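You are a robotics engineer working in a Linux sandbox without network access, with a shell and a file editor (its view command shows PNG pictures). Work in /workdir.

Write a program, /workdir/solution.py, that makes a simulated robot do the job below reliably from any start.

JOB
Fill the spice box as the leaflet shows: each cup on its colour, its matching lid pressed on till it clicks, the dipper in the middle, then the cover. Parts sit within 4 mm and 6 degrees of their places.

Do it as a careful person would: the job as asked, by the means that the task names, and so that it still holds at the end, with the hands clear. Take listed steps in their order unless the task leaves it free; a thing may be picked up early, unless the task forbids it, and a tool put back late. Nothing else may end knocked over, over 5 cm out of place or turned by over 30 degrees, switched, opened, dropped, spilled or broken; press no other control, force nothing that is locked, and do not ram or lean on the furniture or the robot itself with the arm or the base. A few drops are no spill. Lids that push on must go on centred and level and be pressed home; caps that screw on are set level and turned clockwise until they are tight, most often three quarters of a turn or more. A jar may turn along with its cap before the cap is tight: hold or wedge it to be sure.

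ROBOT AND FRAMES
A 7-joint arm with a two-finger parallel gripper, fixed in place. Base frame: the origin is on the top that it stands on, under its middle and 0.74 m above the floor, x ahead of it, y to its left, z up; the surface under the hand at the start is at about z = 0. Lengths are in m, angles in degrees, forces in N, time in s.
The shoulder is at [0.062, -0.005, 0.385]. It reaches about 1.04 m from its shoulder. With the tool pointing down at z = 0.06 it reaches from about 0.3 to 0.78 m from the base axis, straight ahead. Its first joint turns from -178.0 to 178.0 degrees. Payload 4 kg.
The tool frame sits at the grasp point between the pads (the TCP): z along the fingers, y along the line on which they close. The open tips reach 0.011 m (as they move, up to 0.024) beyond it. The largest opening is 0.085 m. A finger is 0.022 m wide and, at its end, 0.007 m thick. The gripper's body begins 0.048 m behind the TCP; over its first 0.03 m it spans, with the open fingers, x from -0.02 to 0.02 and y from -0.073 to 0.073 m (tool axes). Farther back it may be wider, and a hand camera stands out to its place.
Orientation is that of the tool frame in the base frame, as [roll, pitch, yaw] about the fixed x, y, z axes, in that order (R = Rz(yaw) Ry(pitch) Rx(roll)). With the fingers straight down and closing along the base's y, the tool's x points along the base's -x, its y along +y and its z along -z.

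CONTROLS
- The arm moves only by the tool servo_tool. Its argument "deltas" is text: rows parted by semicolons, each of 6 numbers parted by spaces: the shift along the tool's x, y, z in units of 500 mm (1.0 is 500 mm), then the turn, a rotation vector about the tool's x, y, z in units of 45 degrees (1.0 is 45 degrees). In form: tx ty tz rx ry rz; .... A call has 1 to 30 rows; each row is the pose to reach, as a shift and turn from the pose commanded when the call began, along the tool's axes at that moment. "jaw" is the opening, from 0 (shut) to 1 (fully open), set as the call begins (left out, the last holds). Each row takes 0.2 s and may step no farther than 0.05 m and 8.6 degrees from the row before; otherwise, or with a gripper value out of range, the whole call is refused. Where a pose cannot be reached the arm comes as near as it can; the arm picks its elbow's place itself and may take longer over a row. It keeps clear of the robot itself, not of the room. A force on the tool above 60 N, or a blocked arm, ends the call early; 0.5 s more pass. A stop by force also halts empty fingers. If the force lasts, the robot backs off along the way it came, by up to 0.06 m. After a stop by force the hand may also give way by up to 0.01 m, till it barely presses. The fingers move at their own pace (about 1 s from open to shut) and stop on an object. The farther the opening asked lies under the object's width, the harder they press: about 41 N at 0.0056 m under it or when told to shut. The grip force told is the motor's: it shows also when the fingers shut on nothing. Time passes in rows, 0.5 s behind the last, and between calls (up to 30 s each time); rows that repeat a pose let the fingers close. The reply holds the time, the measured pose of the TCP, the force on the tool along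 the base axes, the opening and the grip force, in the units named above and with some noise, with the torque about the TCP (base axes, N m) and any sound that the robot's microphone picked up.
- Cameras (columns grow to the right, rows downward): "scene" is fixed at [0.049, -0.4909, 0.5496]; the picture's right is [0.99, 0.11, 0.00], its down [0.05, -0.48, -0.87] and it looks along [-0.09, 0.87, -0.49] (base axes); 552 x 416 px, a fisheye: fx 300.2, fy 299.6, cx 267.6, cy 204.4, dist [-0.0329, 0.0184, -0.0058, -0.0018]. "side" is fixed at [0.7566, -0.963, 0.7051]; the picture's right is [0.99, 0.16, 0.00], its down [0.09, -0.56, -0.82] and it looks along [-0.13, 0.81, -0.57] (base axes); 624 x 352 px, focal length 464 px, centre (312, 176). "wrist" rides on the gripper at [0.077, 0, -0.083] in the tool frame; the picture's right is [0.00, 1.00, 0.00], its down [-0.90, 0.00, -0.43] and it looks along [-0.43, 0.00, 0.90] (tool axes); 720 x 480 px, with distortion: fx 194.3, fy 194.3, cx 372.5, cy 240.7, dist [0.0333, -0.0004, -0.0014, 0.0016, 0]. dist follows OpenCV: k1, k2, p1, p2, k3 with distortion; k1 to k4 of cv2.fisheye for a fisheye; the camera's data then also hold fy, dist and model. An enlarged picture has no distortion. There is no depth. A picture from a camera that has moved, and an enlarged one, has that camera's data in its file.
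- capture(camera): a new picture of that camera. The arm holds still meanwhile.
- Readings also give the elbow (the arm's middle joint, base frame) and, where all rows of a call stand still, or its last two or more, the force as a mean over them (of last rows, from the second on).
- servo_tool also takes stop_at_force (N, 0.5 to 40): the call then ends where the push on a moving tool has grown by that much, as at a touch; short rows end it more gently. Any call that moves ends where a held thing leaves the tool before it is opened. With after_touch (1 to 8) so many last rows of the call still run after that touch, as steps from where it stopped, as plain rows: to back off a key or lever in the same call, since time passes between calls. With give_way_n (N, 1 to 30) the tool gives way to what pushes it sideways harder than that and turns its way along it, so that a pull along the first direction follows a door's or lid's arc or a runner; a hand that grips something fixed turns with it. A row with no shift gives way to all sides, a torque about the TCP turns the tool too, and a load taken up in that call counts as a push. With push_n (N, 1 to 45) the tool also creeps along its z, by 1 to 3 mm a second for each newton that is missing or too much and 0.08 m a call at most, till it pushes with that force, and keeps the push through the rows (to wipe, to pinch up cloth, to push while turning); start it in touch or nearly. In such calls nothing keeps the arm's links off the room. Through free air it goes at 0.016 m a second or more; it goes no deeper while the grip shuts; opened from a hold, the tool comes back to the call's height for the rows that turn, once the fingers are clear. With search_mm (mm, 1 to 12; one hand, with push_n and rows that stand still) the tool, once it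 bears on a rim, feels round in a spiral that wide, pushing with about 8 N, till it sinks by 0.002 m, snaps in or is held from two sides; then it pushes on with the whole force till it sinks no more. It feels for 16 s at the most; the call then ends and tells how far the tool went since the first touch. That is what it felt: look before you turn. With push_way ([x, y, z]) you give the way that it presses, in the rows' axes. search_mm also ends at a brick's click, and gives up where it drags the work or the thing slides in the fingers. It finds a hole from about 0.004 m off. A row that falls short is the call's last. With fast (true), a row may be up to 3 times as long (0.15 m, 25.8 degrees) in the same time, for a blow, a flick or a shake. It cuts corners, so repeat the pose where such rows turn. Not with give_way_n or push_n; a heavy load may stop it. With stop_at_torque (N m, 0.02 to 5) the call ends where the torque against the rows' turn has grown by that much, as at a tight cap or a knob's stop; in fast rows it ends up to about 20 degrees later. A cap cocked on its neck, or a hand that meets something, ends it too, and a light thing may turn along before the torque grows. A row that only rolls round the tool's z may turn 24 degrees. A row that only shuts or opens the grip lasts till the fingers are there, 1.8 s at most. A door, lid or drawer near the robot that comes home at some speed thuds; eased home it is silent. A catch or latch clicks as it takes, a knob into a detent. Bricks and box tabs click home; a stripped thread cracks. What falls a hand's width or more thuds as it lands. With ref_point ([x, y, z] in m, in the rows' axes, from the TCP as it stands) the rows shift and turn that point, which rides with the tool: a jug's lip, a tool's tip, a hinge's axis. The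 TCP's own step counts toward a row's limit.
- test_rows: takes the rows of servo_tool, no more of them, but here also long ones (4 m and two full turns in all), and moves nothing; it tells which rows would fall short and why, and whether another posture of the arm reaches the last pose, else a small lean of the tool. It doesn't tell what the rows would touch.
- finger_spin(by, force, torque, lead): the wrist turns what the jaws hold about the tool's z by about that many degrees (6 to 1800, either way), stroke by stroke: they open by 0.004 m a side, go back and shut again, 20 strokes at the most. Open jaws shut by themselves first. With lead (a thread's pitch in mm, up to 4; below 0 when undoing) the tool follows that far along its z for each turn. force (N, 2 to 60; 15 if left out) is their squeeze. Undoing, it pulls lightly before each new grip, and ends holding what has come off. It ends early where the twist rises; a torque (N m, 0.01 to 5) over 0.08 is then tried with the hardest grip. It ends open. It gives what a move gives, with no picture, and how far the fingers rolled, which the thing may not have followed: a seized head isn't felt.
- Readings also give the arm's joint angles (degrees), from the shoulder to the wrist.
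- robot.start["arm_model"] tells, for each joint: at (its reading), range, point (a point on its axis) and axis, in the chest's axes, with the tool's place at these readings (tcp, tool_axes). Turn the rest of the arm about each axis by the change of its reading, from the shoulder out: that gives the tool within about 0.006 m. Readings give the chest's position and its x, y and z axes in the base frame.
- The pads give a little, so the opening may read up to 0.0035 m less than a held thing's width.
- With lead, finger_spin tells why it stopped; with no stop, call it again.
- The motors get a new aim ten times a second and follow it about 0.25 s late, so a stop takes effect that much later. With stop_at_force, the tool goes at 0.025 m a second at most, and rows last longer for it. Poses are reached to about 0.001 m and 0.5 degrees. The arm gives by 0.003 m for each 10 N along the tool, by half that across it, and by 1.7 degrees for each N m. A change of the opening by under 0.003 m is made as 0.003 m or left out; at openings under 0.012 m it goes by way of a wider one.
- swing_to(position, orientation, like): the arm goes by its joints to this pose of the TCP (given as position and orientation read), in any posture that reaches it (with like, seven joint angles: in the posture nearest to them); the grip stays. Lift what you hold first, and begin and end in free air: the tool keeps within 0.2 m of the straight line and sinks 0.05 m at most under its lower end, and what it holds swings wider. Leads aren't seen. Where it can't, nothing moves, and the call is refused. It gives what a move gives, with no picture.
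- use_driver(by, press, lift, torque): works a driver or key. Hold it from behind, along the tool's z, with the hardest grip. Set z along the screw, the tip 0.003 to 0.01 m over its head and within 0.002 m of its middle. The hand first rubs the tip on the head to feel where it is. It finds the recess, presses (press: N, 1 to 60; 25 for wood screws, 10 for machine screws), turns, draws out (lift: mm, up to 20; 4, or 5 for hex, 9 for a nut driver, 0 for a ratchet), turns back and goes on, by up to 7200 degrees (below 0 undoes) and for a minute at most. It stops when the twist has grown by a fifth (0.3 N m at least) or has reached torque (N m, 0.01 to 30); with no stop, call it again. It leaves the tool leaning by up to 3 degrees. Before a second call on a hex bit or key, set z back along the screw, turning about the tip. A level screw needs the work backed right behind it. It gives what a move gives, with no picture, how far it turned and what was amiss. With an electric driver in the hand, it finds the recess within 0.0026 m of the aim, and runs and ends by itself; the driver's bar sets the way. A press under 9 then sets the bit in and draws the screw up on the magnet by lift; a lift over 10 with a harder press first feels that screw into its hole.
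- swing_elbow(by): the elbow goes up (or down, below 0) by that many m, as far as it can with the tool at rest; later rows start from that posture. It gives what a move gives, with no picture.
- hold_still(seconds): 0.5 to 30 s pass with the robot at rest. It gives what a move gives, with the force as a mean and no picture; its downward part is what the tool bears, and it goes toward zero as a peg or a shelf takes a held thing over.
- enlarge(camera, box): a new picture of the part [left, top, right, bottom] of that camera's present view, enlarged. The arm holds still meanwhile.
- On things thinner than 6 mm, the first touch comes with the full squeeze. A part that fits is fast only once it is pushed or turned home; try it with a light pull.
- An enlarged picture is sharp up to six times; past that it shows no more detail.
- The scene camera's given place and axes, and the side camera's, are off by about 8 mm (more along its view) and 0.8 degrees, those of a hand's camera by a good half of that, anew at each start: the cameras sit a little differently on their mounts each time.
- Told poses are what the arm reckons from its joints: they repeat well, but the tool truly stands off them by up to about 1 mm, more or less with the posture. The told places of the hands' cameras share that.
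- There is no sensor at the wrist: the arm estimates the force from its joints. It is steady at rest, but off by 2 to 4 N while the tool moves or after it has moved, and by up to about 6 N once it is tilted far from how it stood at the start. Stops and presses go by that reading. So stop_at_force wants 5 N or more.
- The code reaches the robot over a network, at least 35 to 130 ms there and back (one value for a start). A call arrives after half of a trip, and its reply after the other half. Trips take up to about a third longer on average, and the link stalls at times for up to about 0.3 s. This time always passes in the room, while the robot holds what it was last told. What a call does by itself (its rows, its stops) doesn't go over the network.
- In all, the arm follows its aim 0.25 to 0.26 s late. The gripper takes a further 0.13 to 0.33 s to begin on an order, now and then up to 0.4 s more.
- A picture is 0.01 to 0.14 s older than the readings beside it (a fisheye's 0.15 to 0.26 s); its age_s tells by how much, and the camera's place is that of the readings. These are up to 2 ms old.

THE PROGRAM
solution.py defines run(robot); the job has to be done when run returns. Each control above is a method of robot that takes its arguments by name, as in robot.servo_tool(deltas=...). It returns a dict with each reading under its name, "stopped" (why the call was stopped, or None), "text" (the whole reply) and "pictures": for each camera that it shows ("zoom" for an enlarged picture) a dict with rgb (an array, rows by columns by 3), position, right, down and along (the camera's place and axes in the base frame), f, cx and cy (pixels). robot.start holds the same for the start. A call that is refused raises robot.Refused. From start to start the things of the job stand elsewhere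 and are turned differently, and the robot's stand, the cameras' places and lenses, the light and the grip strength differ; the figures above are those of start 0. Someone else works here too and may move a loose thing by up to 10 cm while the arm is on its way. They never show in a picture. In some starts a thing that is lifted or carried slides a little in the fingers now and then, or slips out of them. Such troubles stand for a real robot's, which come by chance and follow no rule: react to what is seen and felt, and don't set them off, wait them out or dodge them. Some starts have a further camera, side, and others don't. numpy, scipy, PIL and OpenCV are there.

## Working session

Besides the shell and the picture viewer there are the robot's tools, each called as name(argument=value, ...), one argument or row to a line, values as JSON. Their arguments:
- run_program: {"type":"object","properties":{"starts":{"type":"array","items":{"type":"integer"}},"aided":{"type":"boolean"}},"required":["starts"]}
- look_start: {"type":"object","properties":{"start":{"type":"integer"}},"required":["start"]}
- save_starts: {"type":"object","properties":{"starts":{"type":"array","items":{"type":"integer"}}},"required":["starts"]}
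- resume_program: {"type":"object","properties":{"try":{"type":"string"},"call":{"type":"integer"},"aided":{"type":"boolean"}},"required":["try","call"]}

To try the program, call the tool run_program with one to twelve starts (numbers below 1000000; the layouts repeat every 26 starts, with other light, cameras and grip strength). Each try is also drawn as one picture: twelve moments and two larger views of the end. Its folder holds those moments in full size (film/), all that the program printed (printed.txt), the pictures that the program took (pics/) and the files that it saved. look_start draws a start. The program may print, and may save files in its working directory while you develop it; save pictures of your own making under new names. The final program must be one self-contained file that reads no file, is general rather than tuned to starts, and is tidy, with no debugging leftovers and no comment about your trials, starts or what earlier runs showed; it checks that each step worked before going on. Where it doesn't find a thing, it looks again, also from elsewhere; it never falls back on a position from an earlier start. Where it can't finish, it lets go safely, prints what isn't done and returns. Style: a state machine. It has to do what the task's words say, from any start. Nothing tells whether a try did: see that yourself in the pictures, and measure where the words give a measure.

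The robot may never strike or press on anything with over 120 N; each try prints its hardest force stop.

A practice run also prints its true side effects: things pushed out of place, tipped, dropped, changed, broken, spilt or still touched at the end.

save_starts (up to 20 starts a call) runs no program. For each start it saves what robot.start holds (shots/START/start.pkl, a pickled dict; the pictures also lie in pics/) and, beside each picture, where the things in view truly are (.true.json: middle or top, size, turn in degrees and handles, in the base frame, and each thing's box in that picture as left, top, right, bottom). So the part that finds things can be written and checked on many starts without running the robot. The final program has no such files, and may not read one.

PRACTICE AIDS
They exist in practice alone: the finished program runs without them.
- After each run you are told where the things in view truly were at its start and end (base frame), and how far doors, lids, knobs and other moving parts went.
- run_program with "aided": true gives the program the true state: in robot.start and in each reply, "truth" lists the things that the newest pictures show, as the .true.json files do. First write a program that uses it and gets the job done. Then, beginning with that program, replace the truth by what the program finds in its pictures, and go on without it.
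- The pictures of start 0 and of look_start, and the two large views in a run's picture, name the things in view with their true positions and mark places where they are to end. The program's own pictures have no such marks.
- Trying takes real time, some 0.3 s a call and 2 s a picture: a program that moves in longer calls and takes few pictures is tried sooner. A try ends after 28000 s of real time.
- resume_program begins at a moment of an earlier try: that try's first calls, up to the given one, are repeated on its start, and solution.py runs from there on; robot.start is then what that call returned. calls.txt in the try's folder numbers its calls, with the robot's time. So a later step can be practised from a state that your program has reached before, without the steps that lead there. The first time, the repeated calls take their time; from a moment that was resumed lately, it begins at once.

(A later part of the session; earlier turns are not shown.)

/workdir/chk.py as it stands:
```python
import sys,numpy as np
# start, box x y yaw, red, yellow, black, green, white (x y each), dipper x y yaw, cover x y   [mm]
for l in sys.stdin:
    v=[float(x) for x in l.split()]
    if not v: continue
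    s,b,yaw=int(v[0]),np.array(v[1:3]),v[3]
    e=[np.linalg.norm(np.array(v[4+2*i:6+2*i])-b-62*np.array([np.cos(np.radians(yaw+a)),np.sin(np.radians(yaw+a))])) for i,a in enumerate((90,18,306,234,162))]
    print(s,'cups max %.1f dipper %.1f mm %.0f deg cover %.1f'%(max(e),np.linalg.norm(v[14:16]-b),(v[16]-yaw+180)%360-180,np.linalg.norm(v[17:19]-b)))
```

run_program(
  starts=[1013,1014,1015,1016,1017,1018,1019,1020,1021,1022,1023,1024],
  aided=false,
)

```text
start 1013: the program ran to its end; ended at 694 s after 276 calls; force stops 0; side effects: none; picture: runs/035_start1013/film.png
truly, at the start (base frame, m): spice box middle [0.33, -0.055, 0.024], turned -40.0 degrees; chilli cup middle [0.737, 0.241, 0.021], turned -38.0 degrees; turmeric cup middle [0.471, 0.046, 0.033], turned 43.0 degrees; pepper cup middle [0.525, -0.02, 0.033], turned 43.0 degrees; cardamom cup middle [0.782, 0.11, 0.021], turned 171.0 degrees; salt cup middle [0.588, 0.04, 0.033], turned 43.0 degrees; brass dipper middle [0.685, 0.324, 0.015], turned 53.0 degrees; spice box cover middle [0.152, -0.245, 0.062], turned 43.0 degrees; red knobbed lid middle [0.45, 0.202, 0.025], turned -92.0 degrees; yellow knobbed lid middle [0.612, 0.149, 0.025], turned 83.0 degrees; black knobbed lid middle [0.557, 0.283, 0.025], turned 141.0 degrees; green knobbed lid middle [0.525, 0.107, 0.025], turned 43.0 degrees; white knobbed lid middle [0.398, 0.114, 0.025], turned 43.0 degrees
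truly, at the end (base frame, m): spice box middle [0.33, -0.055, 0.024], turned -40.0 degrees; chilli cup middle [0.371, -0.007, 0.045], turned -119.0 degrees; turmeric cup middle [0.388, -0.078, 0.045], turned 18.0 degrees; pepper cup middle [0.326, -0.117, 0.045], turned 2.0 degrees; cardamom cup middle [0.27, -0.069, 0.045], turned 61.0 degrees; salt cup middle [0.299, -0.002, 0.045], turned 35.0 degrees; brass dipper middle [0.331, -0.055, 0.054], turned -39.0 degrees; spice box cover middle [0.33, -0.055, 0.074], turned 93.0 degrees; red knobbed lid middle [0.371, -0.007, 0.072], turned -132.0 degrees; yellow knobbed lid middle [0.388, -0.078, 0.072], turned 58.0 degrees; black knobbed lid middle [0.326, -0.117, 0.072], turned 87.0 degrees; green knobbed lid middle [0.27, -0.069, 0.072], turned 18.0 degrees; white knobbed lid middle [0.299, -0.002, 0.072], turned 18.0 degrees; pale work board middle [0.371, -0.039, 0.006], turned -137.0 degrees; spice box leaflet middle [0.597, -0.207, 0.133], turned -134.0 degrees
truly, parts that move: light switch rocker turns from -7 (shut) to 7 (open) degrees: 7 at the start, 7 to 7 on the way, 7 at the end; door lever turns from 0 (shut) to 40 (open) degrees: -0 at the start, -0 to -0 on the way, -0 at the end
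black cup: the jaws did not shut on it as they should
black cup: it is not where it was
The spice box is filled and covered.

start 1014: the program ran to its end; ended at 563 s after 230 calls; force stops 0; side effects: none; picture: runs/035_start1014/film.png
truly, at the start (base frame, m): spice box middle [0.532, -0.201, 0.024], turned -132.0 degrees; chilli cup middle [0.293, 0.233, 0.033], turned -61.0 degrees; turmeric cup middle [0.459, -0.032, 0.033], turned 135.0 degrees; pepper cup middle [0.533, 0.014, 0.033], turned -135.0 degrees; cardamom cup middle [0.425, 0.25, 0.021], turned -37.0 degrees; salt cup middle [0.462, 0.095, 0.033], turned 135.0 degrees; brass dipper middle [0.219, 0.209, 0.03], turned -31.0 degrees; spice box cover middle [0.844, -0.371, 0.062], turned 133.0 degrees; red knobbed lid middle [0.332, -0.035, 0.025], turned 135.0 degrees; yellow knobbed lid middle [0.33, 0.114, 0.025], turned -127.0 degrees; black knobbed lid middle [0.215, 0.03, 0.025], turned -71.0 degrees; green knobbed lid middle [0.373, 0.055, 0.025], turned -135.0 degrees; white knobbed lid middle [0.37, -0.107, 0.025], turned -151.0 degrees; light switch rocker middle [0.611, 0.357, 0.553], turned to 7.0 degrees (shut -7.0, open 7.0); spice box leaflet middle [0.692, 0.112, 0.133], turned -48.0 degrees
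truly, at the end (base frame, m): spice box middle [0.532, -0.201, 0.024], turned -132.0 degrees; chilli cup middle [0.578, -0.243, 0.045], turned -131.0 degrees; turmeric cup middle [0.507, -0.257, 0.045], turned 108.0 degrees; pepper cup middle [0.471, -0.194, 0.045], turned -147.0 degrees; cardamom cup middle [0.518, -0.141, 0.045], turned -93.0 degrees; salt cup middle [0.586, -0.169, 0.045], turned 78.0 degrees; brass dipper middle [0.532, -0.201, 0.054], turned -132.0 degrees; spice box cover middle [0.533, -0.202, 0.074], turned 137.0 degrees; red knobbed lid middle [0.578, -0.243, 0.072], turned 108.0 degrees; yellow knobbed lid middle [0.507, -0.257, 0.072], turned -179.0 degrees; black knobbed lid middle [0.471, -0.194, 0.072], turned -112.0 degrees; green knobbed lid middle [0.518, -0.141, 0.072], turned -162.0 degrees; white knobbed lid middle [0.586, -0.169, 0.072], turned -148.0 degrees; pale work board middle [0.547, -0.12, 0.006], turned -45.0 degrees; spice box leaflet middle [0.692, 0.112, 0.133], turned -48.0 degrees
truly, parts that move: light switch rocker turns from -7 (shut) to 7 (open) degrees: 7 at the start, 7 to 7 on the way, 7 at the end; door lever turns from 0 (shut) to 40 (open) degrees: -0 at the start, -0 to -0 on the way, -0 at the end
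The spice box is filled and covered.

start 1015: the program ran to its end; ended at 657 s after 262 calls; force stops 0; side effects: none; picture: runs/035_start1015/film.png
truly, at the start (base frame, m): spice box middle [0.296, -0.055, 0.024], turned -46.0 degrees; chilli cup middle [0.803, 0.187, 0.021], turned 43.0 degrees; turmeric cup middle [0.463, 0.036, 0.033], turned 45.0 degrees; pepper cup middle [0.53, -0.052, 0.033], turned 125.0 degrees; cardamom cup middle [0.753, 0.129, 0.033], turned -163.0 degrees; salt cup middle [0.59, 0.032, 0.033], turned 45.0 degrees; brass dipper middle [0.637, 0.317, 0.03], turned 57.0 degrees; spice box cover middle [0.163, -0.264, 0.062], turned 45.0 degrees; red knobbed lid middle [0.432, 0.187, 0.025], turned -138.0 degrees; yellow knobbed lid middle [0.615, 0.131, 0.025], turned -46.0 degrees; black knobbed lid middle [0.51, 0.276, 0.025], turned 31.0 degrees; green knobbed lid middle [0.498, 0.124, 0.025], turned 74.0 degrees; white knobbed lid middle [0.384, 0.085, 0.025], turned 149.0 degrees; spice box leaflet middle [0.588, -0.221, 0.133], turned -138.0 degrees; pale work board middle [0.375, -0.052, 0.006], turned -135.0 degrees; orange t-shirt middle [0.268, -0.553, 0.036], its own corners (two of the hem, then the upper outer ends) [[0.327, -0.605, 0.005], [0.27, -0.56, 0.005], [0.302, -0.448, 0.005], [0.252, -0.646, 0.005]], the middle of its top edge [0.224, -0.477, 0.009], 20% lying open
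truly, at the end (base frame, m): spice box middle [0.296, -0.055, 0.024], turned -46.0 degrees; chilli cup middle [0.341, -0.012, 0.045], turned 84.0 degrees; turmeric cup middle [0.351, -0.084, 0.045], turned 31.0 degrees; pepper cup middle [0.284, -0.116, 0.045], turned 82.0 degrees; cardamom cup middle [0.234, -0.063, 0.045], turned 80.0 degrees; salt cup middle [0.269, 0.001, 0.045], turned 43.0 degrees; brass dipper middle [0.296, -0.055, 0.054], turned -48.0 degrees; spice box cover middle [0.296, -0.054, 0.074], turned 103.0 degrees; red knobbed lid middle [0.341, -0.012, 0.072], turned -161.0 degrees; yellow knobbed lid middle [0.351, -0.084, 0.072], turned -79.0 degrees; black knobbed lid middle [0.284, -0.116, 0.072], turned -26.0 degrees; green knobbed lid middle [0.234, -0.063, 0.072], turned 43.0 degrees; white knobbed lid middle [0.269, 0.001, 0.072], turned 133.0 degrees; pale work board middle [0.375, -0.052, 0.006], turned -135.0 degrees; spice box leaflet middle [0.588, -0.221, 0.133], turned -138.0 degrees
truly, parts that move: light switch rocker turns from -7 (shut) to 7 (open) degrees: 7 at the start, 7 to 7 on the way, 7 at the end; door lever turns from 0 (shut) to 40 (open) degrees: -0 at the start, -0 to -0 on the way, -0 at the end
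yellow cup: it is not where it was
green cup: the arm was stopped on its way (stopped in row 5: the held thing left the tool; the commanded pose is now the measured one)
The spice box is filled and covered.

start 1016: the program ran to its end; ended at 675 s after 260 calls; force stops 0; side effects: none; picture: runs/035_start1016/film.png
truly, at the start (base frame, m): spice box middle [0.414, -0.014, 0.024], turned -135.0 degrees; chilli cup middle [0.767, 0.09, 0.021], turned -98.0 degrees; turmeric cup middle [0.381, 0.18, 0.027], turned -112.0 degrees; pepper cup middle [0.603, 0.071, 0.033], turned -136.0 degrees; cardamom cup middle [0.825, 0.234, 0.033], turned -8.0 degrees; salt cup middle [0.66, 0.103, 0.033], turned 45.0 degrees; brass dipper middle [0.809, 0.334, 0.03], turned -84.0 degrees; spice box cover middle [0.233, -0.194, 0.062], turned 45.0 degrees; red knobbed lid middle [0.535, 0.211, 0.025], turned -38.0 degrees; yellow knobbed lid middle [0.694, 0.241, 0.025], turned -38.0 degrees; black knobbed lid middle [0.604, 0.392, 0.021], turned -141.0 degrees; green knobbed lid middle [0.595, 0.168, 0.025], turned 45.0 degrees; white knobbed lid middle [0.479, 0.15, 0.025], turned 136.0 degrees; spice box leaflet middle [0.641, -0.177, 0.133], turned -133.0 degrees; pale work board middle [0.445, 0.018, 0.006], turned -135.0 degrees; orange t-shirt middle [0.338, -0.482, 0.036], its own corners (two of the hem, then the upper outer ends) [[0.398, -0.535, 0.005], [0.341, -0.489, 0.005], [0.373, -0.377, 0.005], [0.323, -0.575, 0.005]], the middle of its top edge [0.295, -0.406, 0.009], 20% lying open
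truly, at the end (base frame, m): spice box middle [0.414, -0.014, 0.024], turned -135.0 degrees; chilli cup middle [0.459, -0.058, 0.045], turned -82.0 degrees; turmeric cup middle [0.386, -0.07, 0.045], turned -142.0 degrees; pepper cup middle [0.353, -0.005, 0.045], turned -138.0 degrees; cardamom cup middle [0.405, 0.047, 0.045], turned -72.0 degrees; salt cup middle [0.47, 0.014, 0.045], turned 30.0 degrees; brass dipper middle [0.413, -0.015, 0.054], turned -133.0 degrees; spice box cover middle [0.414, -0.014, 0.074], turned 89.0 degrees; red knobbed lid middle [0.459, -0.058, 0.072], turned -68.0 degrees; yellow knobbed lid middle [0.386, -0.07, 0.072], turned -69.0 degrees; black knobbed lid middle [0.353, -0.005, 0.072], turned -179.0 degrees; green knobbed lid middle [0.405, 0.047, 0.072], turned 30.0 degrees; white knobbed lid middle [0.47, 0.014, 0.072], turned 120.0 degrees; pale work board middle [0.446, 0.018, 0.006], turned -135.0 degrees; spice box leaflet middle [0.641, -0.177, 0.133], turned -133.0 degrees
red cup: the arm was stopped on its way (stopped in row 5: the held thing left the tool; the commanded pose is now the measured one)
red cup: the jaws did not shut on it as they should
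red cup: it is not where it was
The spice box is filled and covered.

start 1017: the program ran to its end; ended at 548 s after 226 calls; force stops 0; side effects: none; picture: runs/035_start1017/film.png
truly, at the start (base frame, m): spice box middle [0.367, -0.046, 0.024], turned -141.0 degrees; chilli cup middle [0.71, 0.225, 0.033], turned 107.0 degrees; turmeric cup middle [0.503, 0.088, 0.033], turned 144.0 degrees; pepper cup middle [0.576, 0.013, 0.033], turned 135.0 degrees; cardamom cup middle [0.766, 0.076, 0.021], turned 118.0 degrees; salt cup middle [0.616, 0.118, 0.033], turned -114.0 degrees; brass dipper middle [0.675, 0.304, 0.042], turned -105.0 degrees; spice box cover middle [0.186, -0.255, 0.062], turned -59.0 degrees; red knobbed lid middle [0.504, 0.242, 0.025], turned 46.0 degrees; yellow knobbed lid middle [0.784, 0.35, 0.013], turned -36.0 degrees; black knobbed lid middle [0.599, 0.274, 0.025], turned -121.0 degrees; green knobbed lid middle [0.571, 0.178, 0.025], turned 46.0 degrees; white knobbed lid middle [0.444, 0.179, 0.025], turned 46.0 degrees; pale work board middle [0.424, 0.025, 0.006], turned -134.0 degrees
truly, at the end (base frame, m): spice box middle [0.368, -0.047, 0.024], turned -141.0 degrees; chilli cup middle [0.406, -0.095, 0.045], turned 69.0 degrees; turmeric cup middle [0.334, -0.099, 0.045], turned 124.0 degrees; pepper cup middle [0.309, -0.031, 0.045], turned 101.0 degrees; cardamom cup middle [0.365, 0.016, 0.045], turned 48.0 degrees; salt cup middle [0.425, -0.025, 0.045], turned -81.0 degrees; brass dipper middle [0.368, -0.048, 0.054], turned -142.0 degrees; spice box cover middle [0.368, -0.047, 0.074], turned -7.0 degrees; red knobbed lid middle [0.406, -0.095, 0.072], turned 10.0 degrees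; yellow knobbed lid middle [0.334, -0.099, 0.072], turned -146.0 degrees; black knobbed lid middle [0.309, -0.031, 0.072], turned -157.0 degrees; green knobbed lid middle [0.365, 0.016, 0.072], turned 25.0 degrees; white knobbed lid middle [0.425, -0.025, 0.072], turned 25.0 degrees; pale work board middle [0.425, 0.025, 0.006], turned -134.0 degrees; spice box leaflet middle [0.651, -0.174, 0.133], turned -135.0 degrees
truly, parts that move: light switch rocker turns from -7 (shut) to 7 (open) degrees: 7 at the start, 7 to 7 on the way, 7 at the end
The spice box is filled and covered.

start 1018: the program ran to its end; ended at 686 s after 272 calls; force stops 0; side effects: none; picture: runs/035_start1018/film.png
truly, at the start (base frame, m): spice box middle [0.406, -0.022, 0.024], turned -135.0 degrees; chilli cup middle [0.804, 0.216, 0.033], turned -63.0 degrees; turmeric cup middle [0.304, 0.107, 0.027], turned -129.0 degrees; pepper cup middle [0.612, 0.033, 0.033], turned -177.0 degrees; cardamom cup middle [0.813, 0.332, 0.021], turned 171.0 degrees; salt cup middle [0.648, 0.115, 0.033], turned 41.0 degrees; brass dipper middle [0.714, 0.333, 0.042], turned 99.0 degrees; spice box cover middle [0.227, -0.204, 0.062], turned 45.0 degrees; red knobbed lid middle [0.52, 0.226, 0.025], turned 45.0 degrees; yellow knobbed lid middle [0.647, 0.223, 0.025], turned 45.0 degrees; black knobbed lid middle [0.615, 0.377, 0.025], turned -23.0 degrees; green knobbed lid middle [0.586, 0.161, 0.025], turned 45.0 degrees; white knobbed lid middle [0.48, 0.142, 0.025], turned -100.0 degrees; spice box leaflet middle [0.633, -0.175, 0.133], turned -135.0 degrees; pale work board middle [0.437, 0.01, 0.006], turned -135.0 degrees
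truly, at the end (base frame, m): spice box middle [0.406, -0.022, 0.024], turned -135.0 degrees; chilli cup middle [0.451, -0.065, 0.045], turned -96.0 degrees; turmeric cup middle [0.378, -0.077, 0.045], turned -161.0 degrees; pepper cup middle [0.345, -0.014, 0.045], turned -133.0 degrees; cardamom cup middle [0.396, 0.038, 0.045], turned 82.0 degrees; salt cup middle [0.461, 0.006, 0.045], turned 56.0 degrees; brass dipper middle [0.406, -0.022, 0.054], turned -134.0 degrees; spice box cover middle [0.406, -0.022, 0.074], turned 90.0 degrees; red knobbed lid middle [0.451, -0.065, 0.072], turned 16.0 degrees; yellow knobbed lid middle [0.378, -0.077, 0.072], turned 10.0 degrees; black knobbed lid middle [0.345, -0.014, 0.072], turned -68.0 degrees; green knobbed lid middle [0.396, 0.038, 0.072], turned 31.0 degrees; white knobbed lid middle [0.461, 0.006, 0.072], turned -115.0 degrees; pale work board middle [0.437, 0.01, 0.006], turned -135.0 degrees; spice box leaflet middle [0.633, -0.175, 0.133], turned -135.0 degrees
truly, parts that move: light switch rocker turns from -7 (shut) to 7 (open) degrees: 7 at the start, 7 to 7 on the way, 7 at the end
dipper: it does not sit as it should
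The spice box is filled and covered.

start 1019: the program ran to its end; ended at 703 s after 286 calls; force stops 0; side effects: none; picture: runs/035_start1019/film.png
truly, at the start (base frame, m): spice box middle [0.414, -0.014, 0.024], turned -135.0 degrees; chilli cup middle [0.733, 0.215, 0.033], turned 100.0 degrees; turmeric cup middle [0.367, 0.169, 0.027], turned -45.0 degrees; pepper cup middle [0.599, 0.042, 0.033], turned 45.0 degrees; cardamom cup middle [0.82, 0.152, 0.021], turned -138.0 degrees; salt cup middle [0.66, 0.103, 0.033], turned 45.0 degrees; brass dipper middle [0.684, 0.286, 0.042], turned 28.0 degrees; spice box cover middle [0.171, -0.272, 0.062], turned 56.0 degrees; red knobbed lid middle [0.53, 0.233, 0.025], turned 45.0 degrees; yellow knobbed lid middle [0.7, 0.393, 0.021], turned 126.0 degrees; black knobbed lid middle [0.627, 0.334, 0.025], turned -78.0 degrees; green knobbed lid middle [0.613, 0.194, 0.025], turned -99.0 degrees; white knobbed lid middle [0.469, 0.172, 0.025], turned 45.0 degrees; spice box leaflet middle [0.62, -0.176, 0.133], turned -137.0 degrees; pale work board middle [0.445, 0.018, 0.006], turned -135.0 degrees; orange t-shirt middle [0.338, -0.482, 0.036], its own corners (two of the hem, then the upper outer ends) [[0.398, -0.535, 0.005], [0.341, -0.489, 0.005], [0.373, -0.377, 0.005], [0.323, -0.575, 0.005]], the middle of its top edge [0.295, -0.406, 0.009], 20% lying open
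truly, at the end (base frame, m): spice box middle [0.414, -0.014, 0.024], turned -135.0 degrees; chilli cup middle [0.458, -0.058, 0.045], turned 68.0 degrees; turmeric cup middle [0.386, -0.068, 0.045], turned -77.0 degrees; pepper cup middle [0.354, -0.004, 0.045], turned 25.0 degrees; cardamom cup middle [0.405, 0.048, 0.045], turned -145.0 degrees; salt cup middle [0.469, 0.014, 0.045], turned 60.0 degrees; brass dipper middle [0.414, -0.014, 0.054], turned -135.0 degrees; spice box cover middle [0.414, -0.014, 0.074], turned 131.0 degrees; red knobbed lid middle [0.458, -0.058, 0.072], turned 15.0 degrees; yellow knobbed lid middle [0.386, -0.068, 0.072], turned 15.0 degrees; black knobbed lid middle [0.354, -0.004, 0.072], turned -109.0 degrees; green knobbed lid middle [0.405, 0.048, 0.072], turned -113.0 degrees; white knobbed lid middle [0.469, 0.014, 0.072], turned 30.0 degrees; pale work board middle [0.446, 0.018, 0.006], turned -135.0 degrees; spice box leaflet middle [0.62, -0.176, 0.133], turned -137.0 degrees
truly, parts that move: light switch rocker turns from -7 (shut) to 7 (open) degrees: 7 at the start, 7 to 7 on the way, 7 at the end; door lever turns from 0 (shut) to 40 (open) degrees: -0 at the start, -0 to -0 on the way, -0 at the end
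dipper: the arm was stopped on its way (stopped in row 4: the held thing left the tool; the commanded pose is now the measured one)
The spice box is filled and covered.

start 1020: the program ran to its end; ended at 713 s after 289 calls; force stops 0; side effects: none; picture: runs/035_start1020/film.png
truly, at the start (base frame, m): spice box middle [0.389, 0.0, 0.024], turned -44.0 degrees; chilli cup middle [0.741, 0.164, 0.033], turned 167.0 degrees; turmeric cup middle [0.535, 0.108, 0.033], turned 45.0 degrees; pepper cup middle [0.569, 0.047, 0.033], turned -148.0 degrees; cardamom cup middle [0.853, 0.267, 0.021], turned -22.0 degrees; salt cup middle [0.67, 0.099, 0.033], turned 60.0 degrees; brass dipper middle [0.8, 0.333, 0.014], turned 131.0 degrees; spice box cover middle [0.234, -0.193, 0.062], turned 45.0 degrees; red knobbed lid middle [0.531, 0.234, 0.025], turned 45.0 degrees; yellow knobbed lid middle [0.682, 0.243, 0.025], turned -18.0 degrees; black knobbed lid middle [0.593, 0.382, 0.021], turned 126.0 degrees; green knobbed lid middle [0.596, 0.169, 0.025], turned 45.0 degrees; white knobbed lid middle [0.432, 0.22, 0.021], turned 32.0 degrees; pale work board middle [0.446, 0.019, 0.006], turned -135.0 degrees
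truly, at the end (base frame, m): spice box middle [0.389, 0.0, 0.024], turned -44.0 degrees; chilli cup middle [0.433, 0.044, 0.045], turned 137.0 degrees; turmeric cup middle [0.445, -0.027, 0.045], turned 46.0 degrees; pepper cup middle [0.38, -0.062, 0.045], turned -162.0 degrees; cardamom cup middle [0.328, -0.011, 0.045], turned -125.0 degrees; salt cup middle [0.36, 0.054, 0.045], turned 90.0 degrees; brass dipper middle [0.389, 0.0, 0.054], turned -47.0 degrees; spice box cover middle [0.389, 0.0, 0.074], turned 91.0 degrees; red knobbed lid middle [0.433, 0.044, 0.072], turned 30.0 degrees; yellow knobbed lid middle [0.445, -0.027, 0.072], turned -48.0 degrees; black knobbed lid middle [0.38, -0.062, 0.072], turned 73.0 degrees; green knobbed lid middle [0.328, -0.011, 0.072], turned 30.0 degrees; white knobbed lid middle [0.36, 0.054, 0.072], turned 4.0 degrees; pale work board middle [0.446, 0.019, 0.006], turned -135.0 degrees; spice box leaflet middle [0.627, -0.189, 0.133], turned -134.0 degrees
truly, parts that move: light switch rocker turns from -7 (shut) to 7 (open) degrees: 7 at the start, 7 to 7 on the way, 7 at the end; door lever turns from 0 (shut) to 40 (open) degrees: -0 at the start, -0 to -0 on the way, -0 at the end
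white cup: the jaws did not shut on it as they should
white cup: it is not where it was
The spice box is filled and covered.

start 1021: the program ran to its end; ended at 546 s after 224 calls; force stops 0; side effects: none; picture: runs/035_start1021/film.png
truly, at the start (base frame, m): spice box middle [0.387, -0.037, 0.024], turned -134.0 degrees; chilli cup middle [0.76, 0.107, 0.027], turned 112.0 degrees; turmeric cup middle [0.491, 0.097, 0.033], turned -145.0 degrees; pepper cup middle [0.567, -0.003, 0.033], turned -131.0 degrees; cardamom cup middle [0.821, 0.183, 0.028], turned -175.0 degrees; salt cup middle [0.632, 0.082, 0.033], turned 46.0 degrees; brass dipper middle [0.666, 0.307, 0.042], turned -23.0 degrees; spice box cover middle [0.208, -0.219, 0.062], turned 46.0 degrees; red knobbed lid middle [0.501, 0.211, 0.025], turned 46.0 degrees; yellow knobbed lid middle [0.627, 0.209, 0.025], turned 46.0 degrees; black knobbed lid middle [0.534, 0.303, 0.025], turned 135.0 degrees; green knobbed lid middle [0.566, 0.147, 0.025], turned 46.0 degrees; white knobbed lid middle [0.44, 0.149, 0.025], turned 46.0 degrees; pale work board middle [0.418, -0.005, 0.006], turned -134.0 degrees
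truly, at the end (base frame, m): spice box middle [0.387, -0.037, 0.024], turned -134.0 degrees; chilli cup middle [0.431, -0.08, 0.045], turned 101.0 degrees; turmeric cup middle [0.359, -0.093, 0.045], turned -168.0 degrees; pepper cup middle [0.325, -0.029, 0.045], turned -166.0 degrees; cardamom cup middle [0.377, 0.024, 0.045], turned 132.0 degrees; salt cup middle [0.441, -0.009, 0.045], turned 62.0 degrees; brass dipper middle [0.386, -0.037, 0.054], turned -133.0 degrees; spice box cover middle [0.385, -0.037, 0.074], turned 91.0 degrees; red knobbed lid middle [0.431, -0.08, 0.072], turned 0.0 degrees; yellow knobbed lid middle [0.359, -0.093, 0.072], turned 16.0 degrees; black knobbed lid middle [0.325, -0.029, 0.072], turned 89.0 degrees; green knobbed lid middle [0.377, 0.024, 0.072], turned 30.0 degrees; white knobbed lid middle [0.441, -0.009, 0.072], turned 31.0 degrees; pale work board middle [0.418, -0.005, 0.006], turned -134.0 degrees; spice box leaflet middle [0.596, -0.206, 0.133], turned -135.0 degrees
truly, parts that move: light switch rocker turns from -7 (shut) to 7 (open) degrees: 7 at the start, 7 to 7 on the way, 7 at the end; door lever turns from 0 (shut) to 40 (open) degrees: -0 at the start, -0 to -0 on the way, -0 at the end
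The spice box is filled and covered.

start 1022: the program ran to its end; ended at 538 s after 224 calls; force stops 0; side effects: none; picture: runs/035_start1022/film.png
truly, at the start (base frame, m): spice box middle [0.306, -0.008, 0.024], turned -138.0 degrees; chilli cup middle [0.647, 0.129, 0.033], turned 76.0 degrees; turmeric cup middle [0.475, 0.052, 0.033], turned 45.0 degrees; pepper cup middle [0.541, -0.012, 0.033], turned 45.0 degrees; cardamom cup middle [0.78, 0.123, 0.021], turned 126.0 degrees; salt cup middle [0.602, 0.05, 0.033], turned 45.0 degrees; brass dipper middle [0.623, 0.222, 0.042], turned 168.0 degrees; spice box cover middle [0.154, -0.322, 0.062], turned 47.0 degrees; red knobbed lid middle [0.471, 0.179, 0.025], turned 45.0 degrees; yellow knobbed lid middle [0.611, 0.34, 0.025], turned 116.0 degrees; black knobbed lid middle [0.424, 0.251, 0.013], turned -83.0 degrees; green knobbed lid middle [0.536, 0.114, 0.025], turned 45.0 degrees; white knobbed lid middle [0.41, 0.117, 0.025], turned 45.0 degrees
truly, at the end (base frame, m): spice box middle [0.304, -0.008, 0.024], turned -138.0 degrees; chilli cup middle [0.346, -0.055, 0.045], turned 59.0 degrees; turmeric cup middle [0.273, -0.062, 0.045], turned 25.0 degrees; pepper cup middle [0.243, 0.006, 0.045], turned -1.0 degrees; cardamom cup middle [0.298, 0.054, 0.045], turned 7.0 degrees; salt cup middle [0.361, 0.017, 0.045], turned 55.0 degrees; brass dipper middle [0.306, -0.008, 0.054], turned -140.0 degrees; spice box cover middle [0.304, -0.008, 0.074], turned 116.0 degrees; red knobbed lid middle [0.346, -0.055, 0.072], turned 14.0 degrees; yellow knobbed lid middle [0.273, -0.062, 0.072], turned 126.0 degrees; black knobbed lid middle [0.243, 0.006, 0.072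], turned -134.0 degrees; green knobbed lid middle [0.298, 0.054, 0.072], turned 38.0 degrees; white knobbed lid middle [0.361, 0.017, 0.072], turned 25.0 degrees; pale work board middle [0.388, -0.037, 0.006], turned -135.0 degrees; spice box leaflet middle [0.577, -0.223, 0.133], turned -137.0 degrees
truly, parts that move: light switch rocker turns from -7 (shut) to 7 (open) degrees: 7 at the start, 7 to 7 on the way, 7 at the end; door lever turns from 0 (shut) to 40 (open) degrees: -0 at the start, -0 to -0 on the way, -0 at the end
The spice box is filled and covered.

start 1023: the program ran to its end; ended at 640 s after 250 calls; force stops 0; side effects: none; picture: runs/035_start1023/film.png
truly, at the start (base frame, m): spice box middle [0.277, -0.334, 0.024], turned 88.0 degrees; chilli cup middle [0.784, -0.348, 0.021], turned -88.0 degrees; turmeric cup middle [0.453, -0.302, 0.033], turned 0.0 degrees; pepper cup middle [0.471, -0.391, 0.033], turned 11.0 degrees; cardamom cup middle [0.646, -0.48, 0.021], turned -29.0 degrees; salt cup middle [0.575, -0.386, 0.033], turned 8.0 degrees; brass dipper middle [0.75, -0.202, 0.042], turned 90.0 degrees; spice box cover middle [0.028, -0.302, 0.062], turned 0.0 degrees; red knobbed lid middle [0.498, -0.196, 0.025], turned 121.0 degrees; yellow knobbed lid middle [0.628, -0.273, 0.025], turned -89.0 degrees; black knobbed lid middle [0.637, -0.174, 0.025], turned -93.0 degrees; green knobbed lid middle [0.549, -0.295, 0.025], turned -65.0 degrees; white knobbed lid middle [0.403, -0.149, 0.021], turned 97.0 degrees; spice box leaflet middle [0.327, -0.58, 0.133], turned -179.0 degrees; pale work board middle [0.328, -0.302, 0.006], turned 180.0 degrees
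truly, at the end (base frame, m): spice box middle [0.277, -0.334, 0.024], turned 88.0 degrees; chilli cup middle [0.215, -0.334, 0.045], turned -164.0 degrees; turmeric cup middle [0.259, -0.276, 0.045], turned -12.0 degrees; pepper cup middle [0.328, -0.3, 0.045], turned 3.0 degrees; cardamom cup middle [0.326, -0.373, 0.045], turned -19.0 degrees; salt cup middle [0.257, -0.392, 0.045], turned -10.0 degrees; brass dipper middle [0.278, -0.335, 0.054], turned 87.0 degrees; spice box cover middle [0.277, -0.335, 0.074], turned 42.0 degrees; red knobbed lid middle [0.215, -0.334, 0.072], turned 89.0 degrees; yellow knobbed lid middle [0.259, -0.276, 0.072], turned -121.0 degrees; black knobbed lid middle [0.328, -0.3, 0.072], turned -125.0 degrees; green knobbed lid middle [0.326, -0.373, 0.072], turned -106.0 degrees; white knobbed lid middle [0.257, -0.392, 0.072], turned 62.0 degrees; pale work board middle [0.328, -0.302, 0.006], turned -180.0 degrees; spice box leaflet middle [0.327, -0.58, 0.133], turned -179.0 degrees
yellow cup: the arm was stopped on its way (stopped in row 4: the held thing left the tool; the commanded pose is now the measured one)
green lid: the arm was stopped on its way (stopped in row 8: the held thing left the tool; the commanded pose is now the measured one)
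The spice box is filled and covered.

start 1024: the program ran to its end; ended at 767 s after 294 calls; force stops 0; side effects: none; picture: runs/035_start1024/film.png
truly, at the start (base frame, m): spice box middle [0.285, 0.191, 0.024], turned -91.0 degrees; chilli cup middle [0.463, 0.622, 0.021], turned 39.0 degrees; turmeric cup middle [0.3, 0.351, 0.033], turned -38.0 degrees; pepper cup middle [0.38, 0.36, 0.033], turned 89.0 degrees; cardamom cup middle [0.347, 0.643, 0.033], turned -77.0 degrees; salt cup middle [0.399, 0.491, 0.033], turned 145.0 degrees; brass dipper middle [0.23, 0.721, 0.015], turned 89.0 degrees; spice box cover middle [0.283, -0.151, 0.062], turned -47.0 degrees; red knobbed lid middle [0.197, 0.449, 0.025], turned 89.0 degrees; yellow knobbed lid middle [0.293, 0.56, 0.025], turned -71.0 degrees; black knobbed lid middle [0.137, 0.567, 0.021], turned 125.0 degrees; green knobbed lid middle [0.319, 0.448, 0.025], turned 80.0 degrees; white knobbed lid middle [0.152, 0.372, 0.025], turned 161.0 degrees; pale work board middle [0.286, 0.236, 0.006], turned -91.0 degrees
truly, at the end (base frame, m): spice box middle [0.286, 0.191, 0.024], turned -91.0 degrees; chilli cup middle [0.349, 0.19, 0.045], turned 21.0 degrees; turmeric cup middle [0.304, 0.132, 0.045], turned -68.0 degrees; pepper cup middle [0.235, 0.154, 0.045], turned 62.0 degrees; cardamom cup middle [0.236, 0.228, 0.045], turned -86.0 degrees; salt cup middle [0.306, 0.25, 0.045], turned 159.0 degrees; brass dipper middle [0.285, 0.191, 0.054], turned -92.0 degrees; spice box cover middle [0.286, 0.191, 0.074], turned 27.0 degrees; red knobbed lid middle [0.349, 0.19, 0.072], turned 58.0 degrees; yellow knobbed lid middle [0.304, 0.132, 0.072], turned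 -105.0 degrees; black knobbed lid middle [0.235, 0.154, 0.072], turned 88.0 degrees; green knobbed lid middle [0.236, 0.228, 0.072], turned 79.0 degrees; white knobbed lid middle [0.306, 0.25, 0.072], turned 130.0 degrees; pale work board middle [0.286, 0.236, 0.006], turned -91.0 degrees; spice box leaflet middle [0.57, 0.25, 0.133], turned -87.0 degrees
truly, parts that move: light switch rocker turns from -7 (shut) to 7 (open) degrees: 7 at the start, 7 to 7 on the way, 7 at the end
yellow lid: the arm was stopped on its way (stopped in row 5: the held thing left the tool; the commanded pose is now the measured one)
dipper: it does not sit as it should
The spice box is filled and covered.
```

```bash
cd /workdir; python3 chk.py <<'E'
1013 330 -55 -40 371 -7 388 -78 326 -117 270 -69 299 -2 331 -55 -39 330 -55
1014 532 -201 -132 578 -243 507 -257 471 -194 518 -141 586 -169 532 -201 -132 533 -202
1015 296 -55 -46 341 -12 351 -84 284 -116 234 -63 269 1 296 -55 -48 296 -54
1016 414 -14 -135 459 -58 386 -70 353 -5 405 47 470 14 413 -15 -133 414 -14
1017 368 -47 -141 406 -95 334 -99 309 -31 365 16 425 -25 368 -48 -142 368 -47
1018 406 -22 -135 451 -65 378 -77 345 -14 396 38 461 6 406 -22 -134 406 -22
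1019 414 -14 -135 458 -58 386 -68 354 -4 405 48 469 14 414 -14 -135 414 -14
1020 389 0 -44 433 44 445 -27 380 -62 328 -11 360 54 389 0 -47 389 0
1021 387 -37 -134 431 -80 359 -93 325 -29 377 24 441 -9 386 -37 -133 385 -37
1022 304 -8 -138 346 -55 273 -62 243 6 298 54 361 17 306 -8 -140 304 -8
1023 277 -334 88 215 -334 259 -276 328 -300 326 -373 257 -392 278 -335 87 277 -335
1024 286 191 -91 349 190 304 132 235 154 236 228 306 250 285 191 -92 286 191
E
ls runs/035_start1024; cat runs/035_start1024/printed.txt
```

```text
1013 cups max 1.9 dipper 1.0 mm 1 deg cover 0.0
1014 cups max 1.3 dipper 0.0 mm 0 deg cover 1.4
1015 cups max 1.2 dipper 0.0 mm -2 deg cover 1.0
1016 cups max 1.2 dipper 1.4 mm 2 deg cover 0.0
1017 cups max 1.1 dipper 1.0 mm -1 deg cover 0.0
1018 cups max 1.7 dipper 0.0 mm 1 deg cover 0.0
1019 cups max 1.3 dipper 0.0 mm 0 deg cover 0.0
1020 cups max 1.1 dipper 0.0 mm -3 deg cover 0.0
1021 cups max 1.3 dipper 1.0 mm 1 deg cover 2.0
1022 cups max 1.2 dipper 2.0 mm -2 deg cover 0.0
1023 cups max 2.2 dipper 1.4 mm -1 deg cover 1.0
1024 cups max 1.5 dipper 1.0 mm -1 deg cover 0.0
calls.txt
film
film.png
pics
printed.txt
solution.py
yellow lid: the arm was stopped on its way (stopped in row 5: the held thing left the tool; the commanded pose is now the measured one)
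dipper: it does not sit as it should
The spice box is filled and covered.
```

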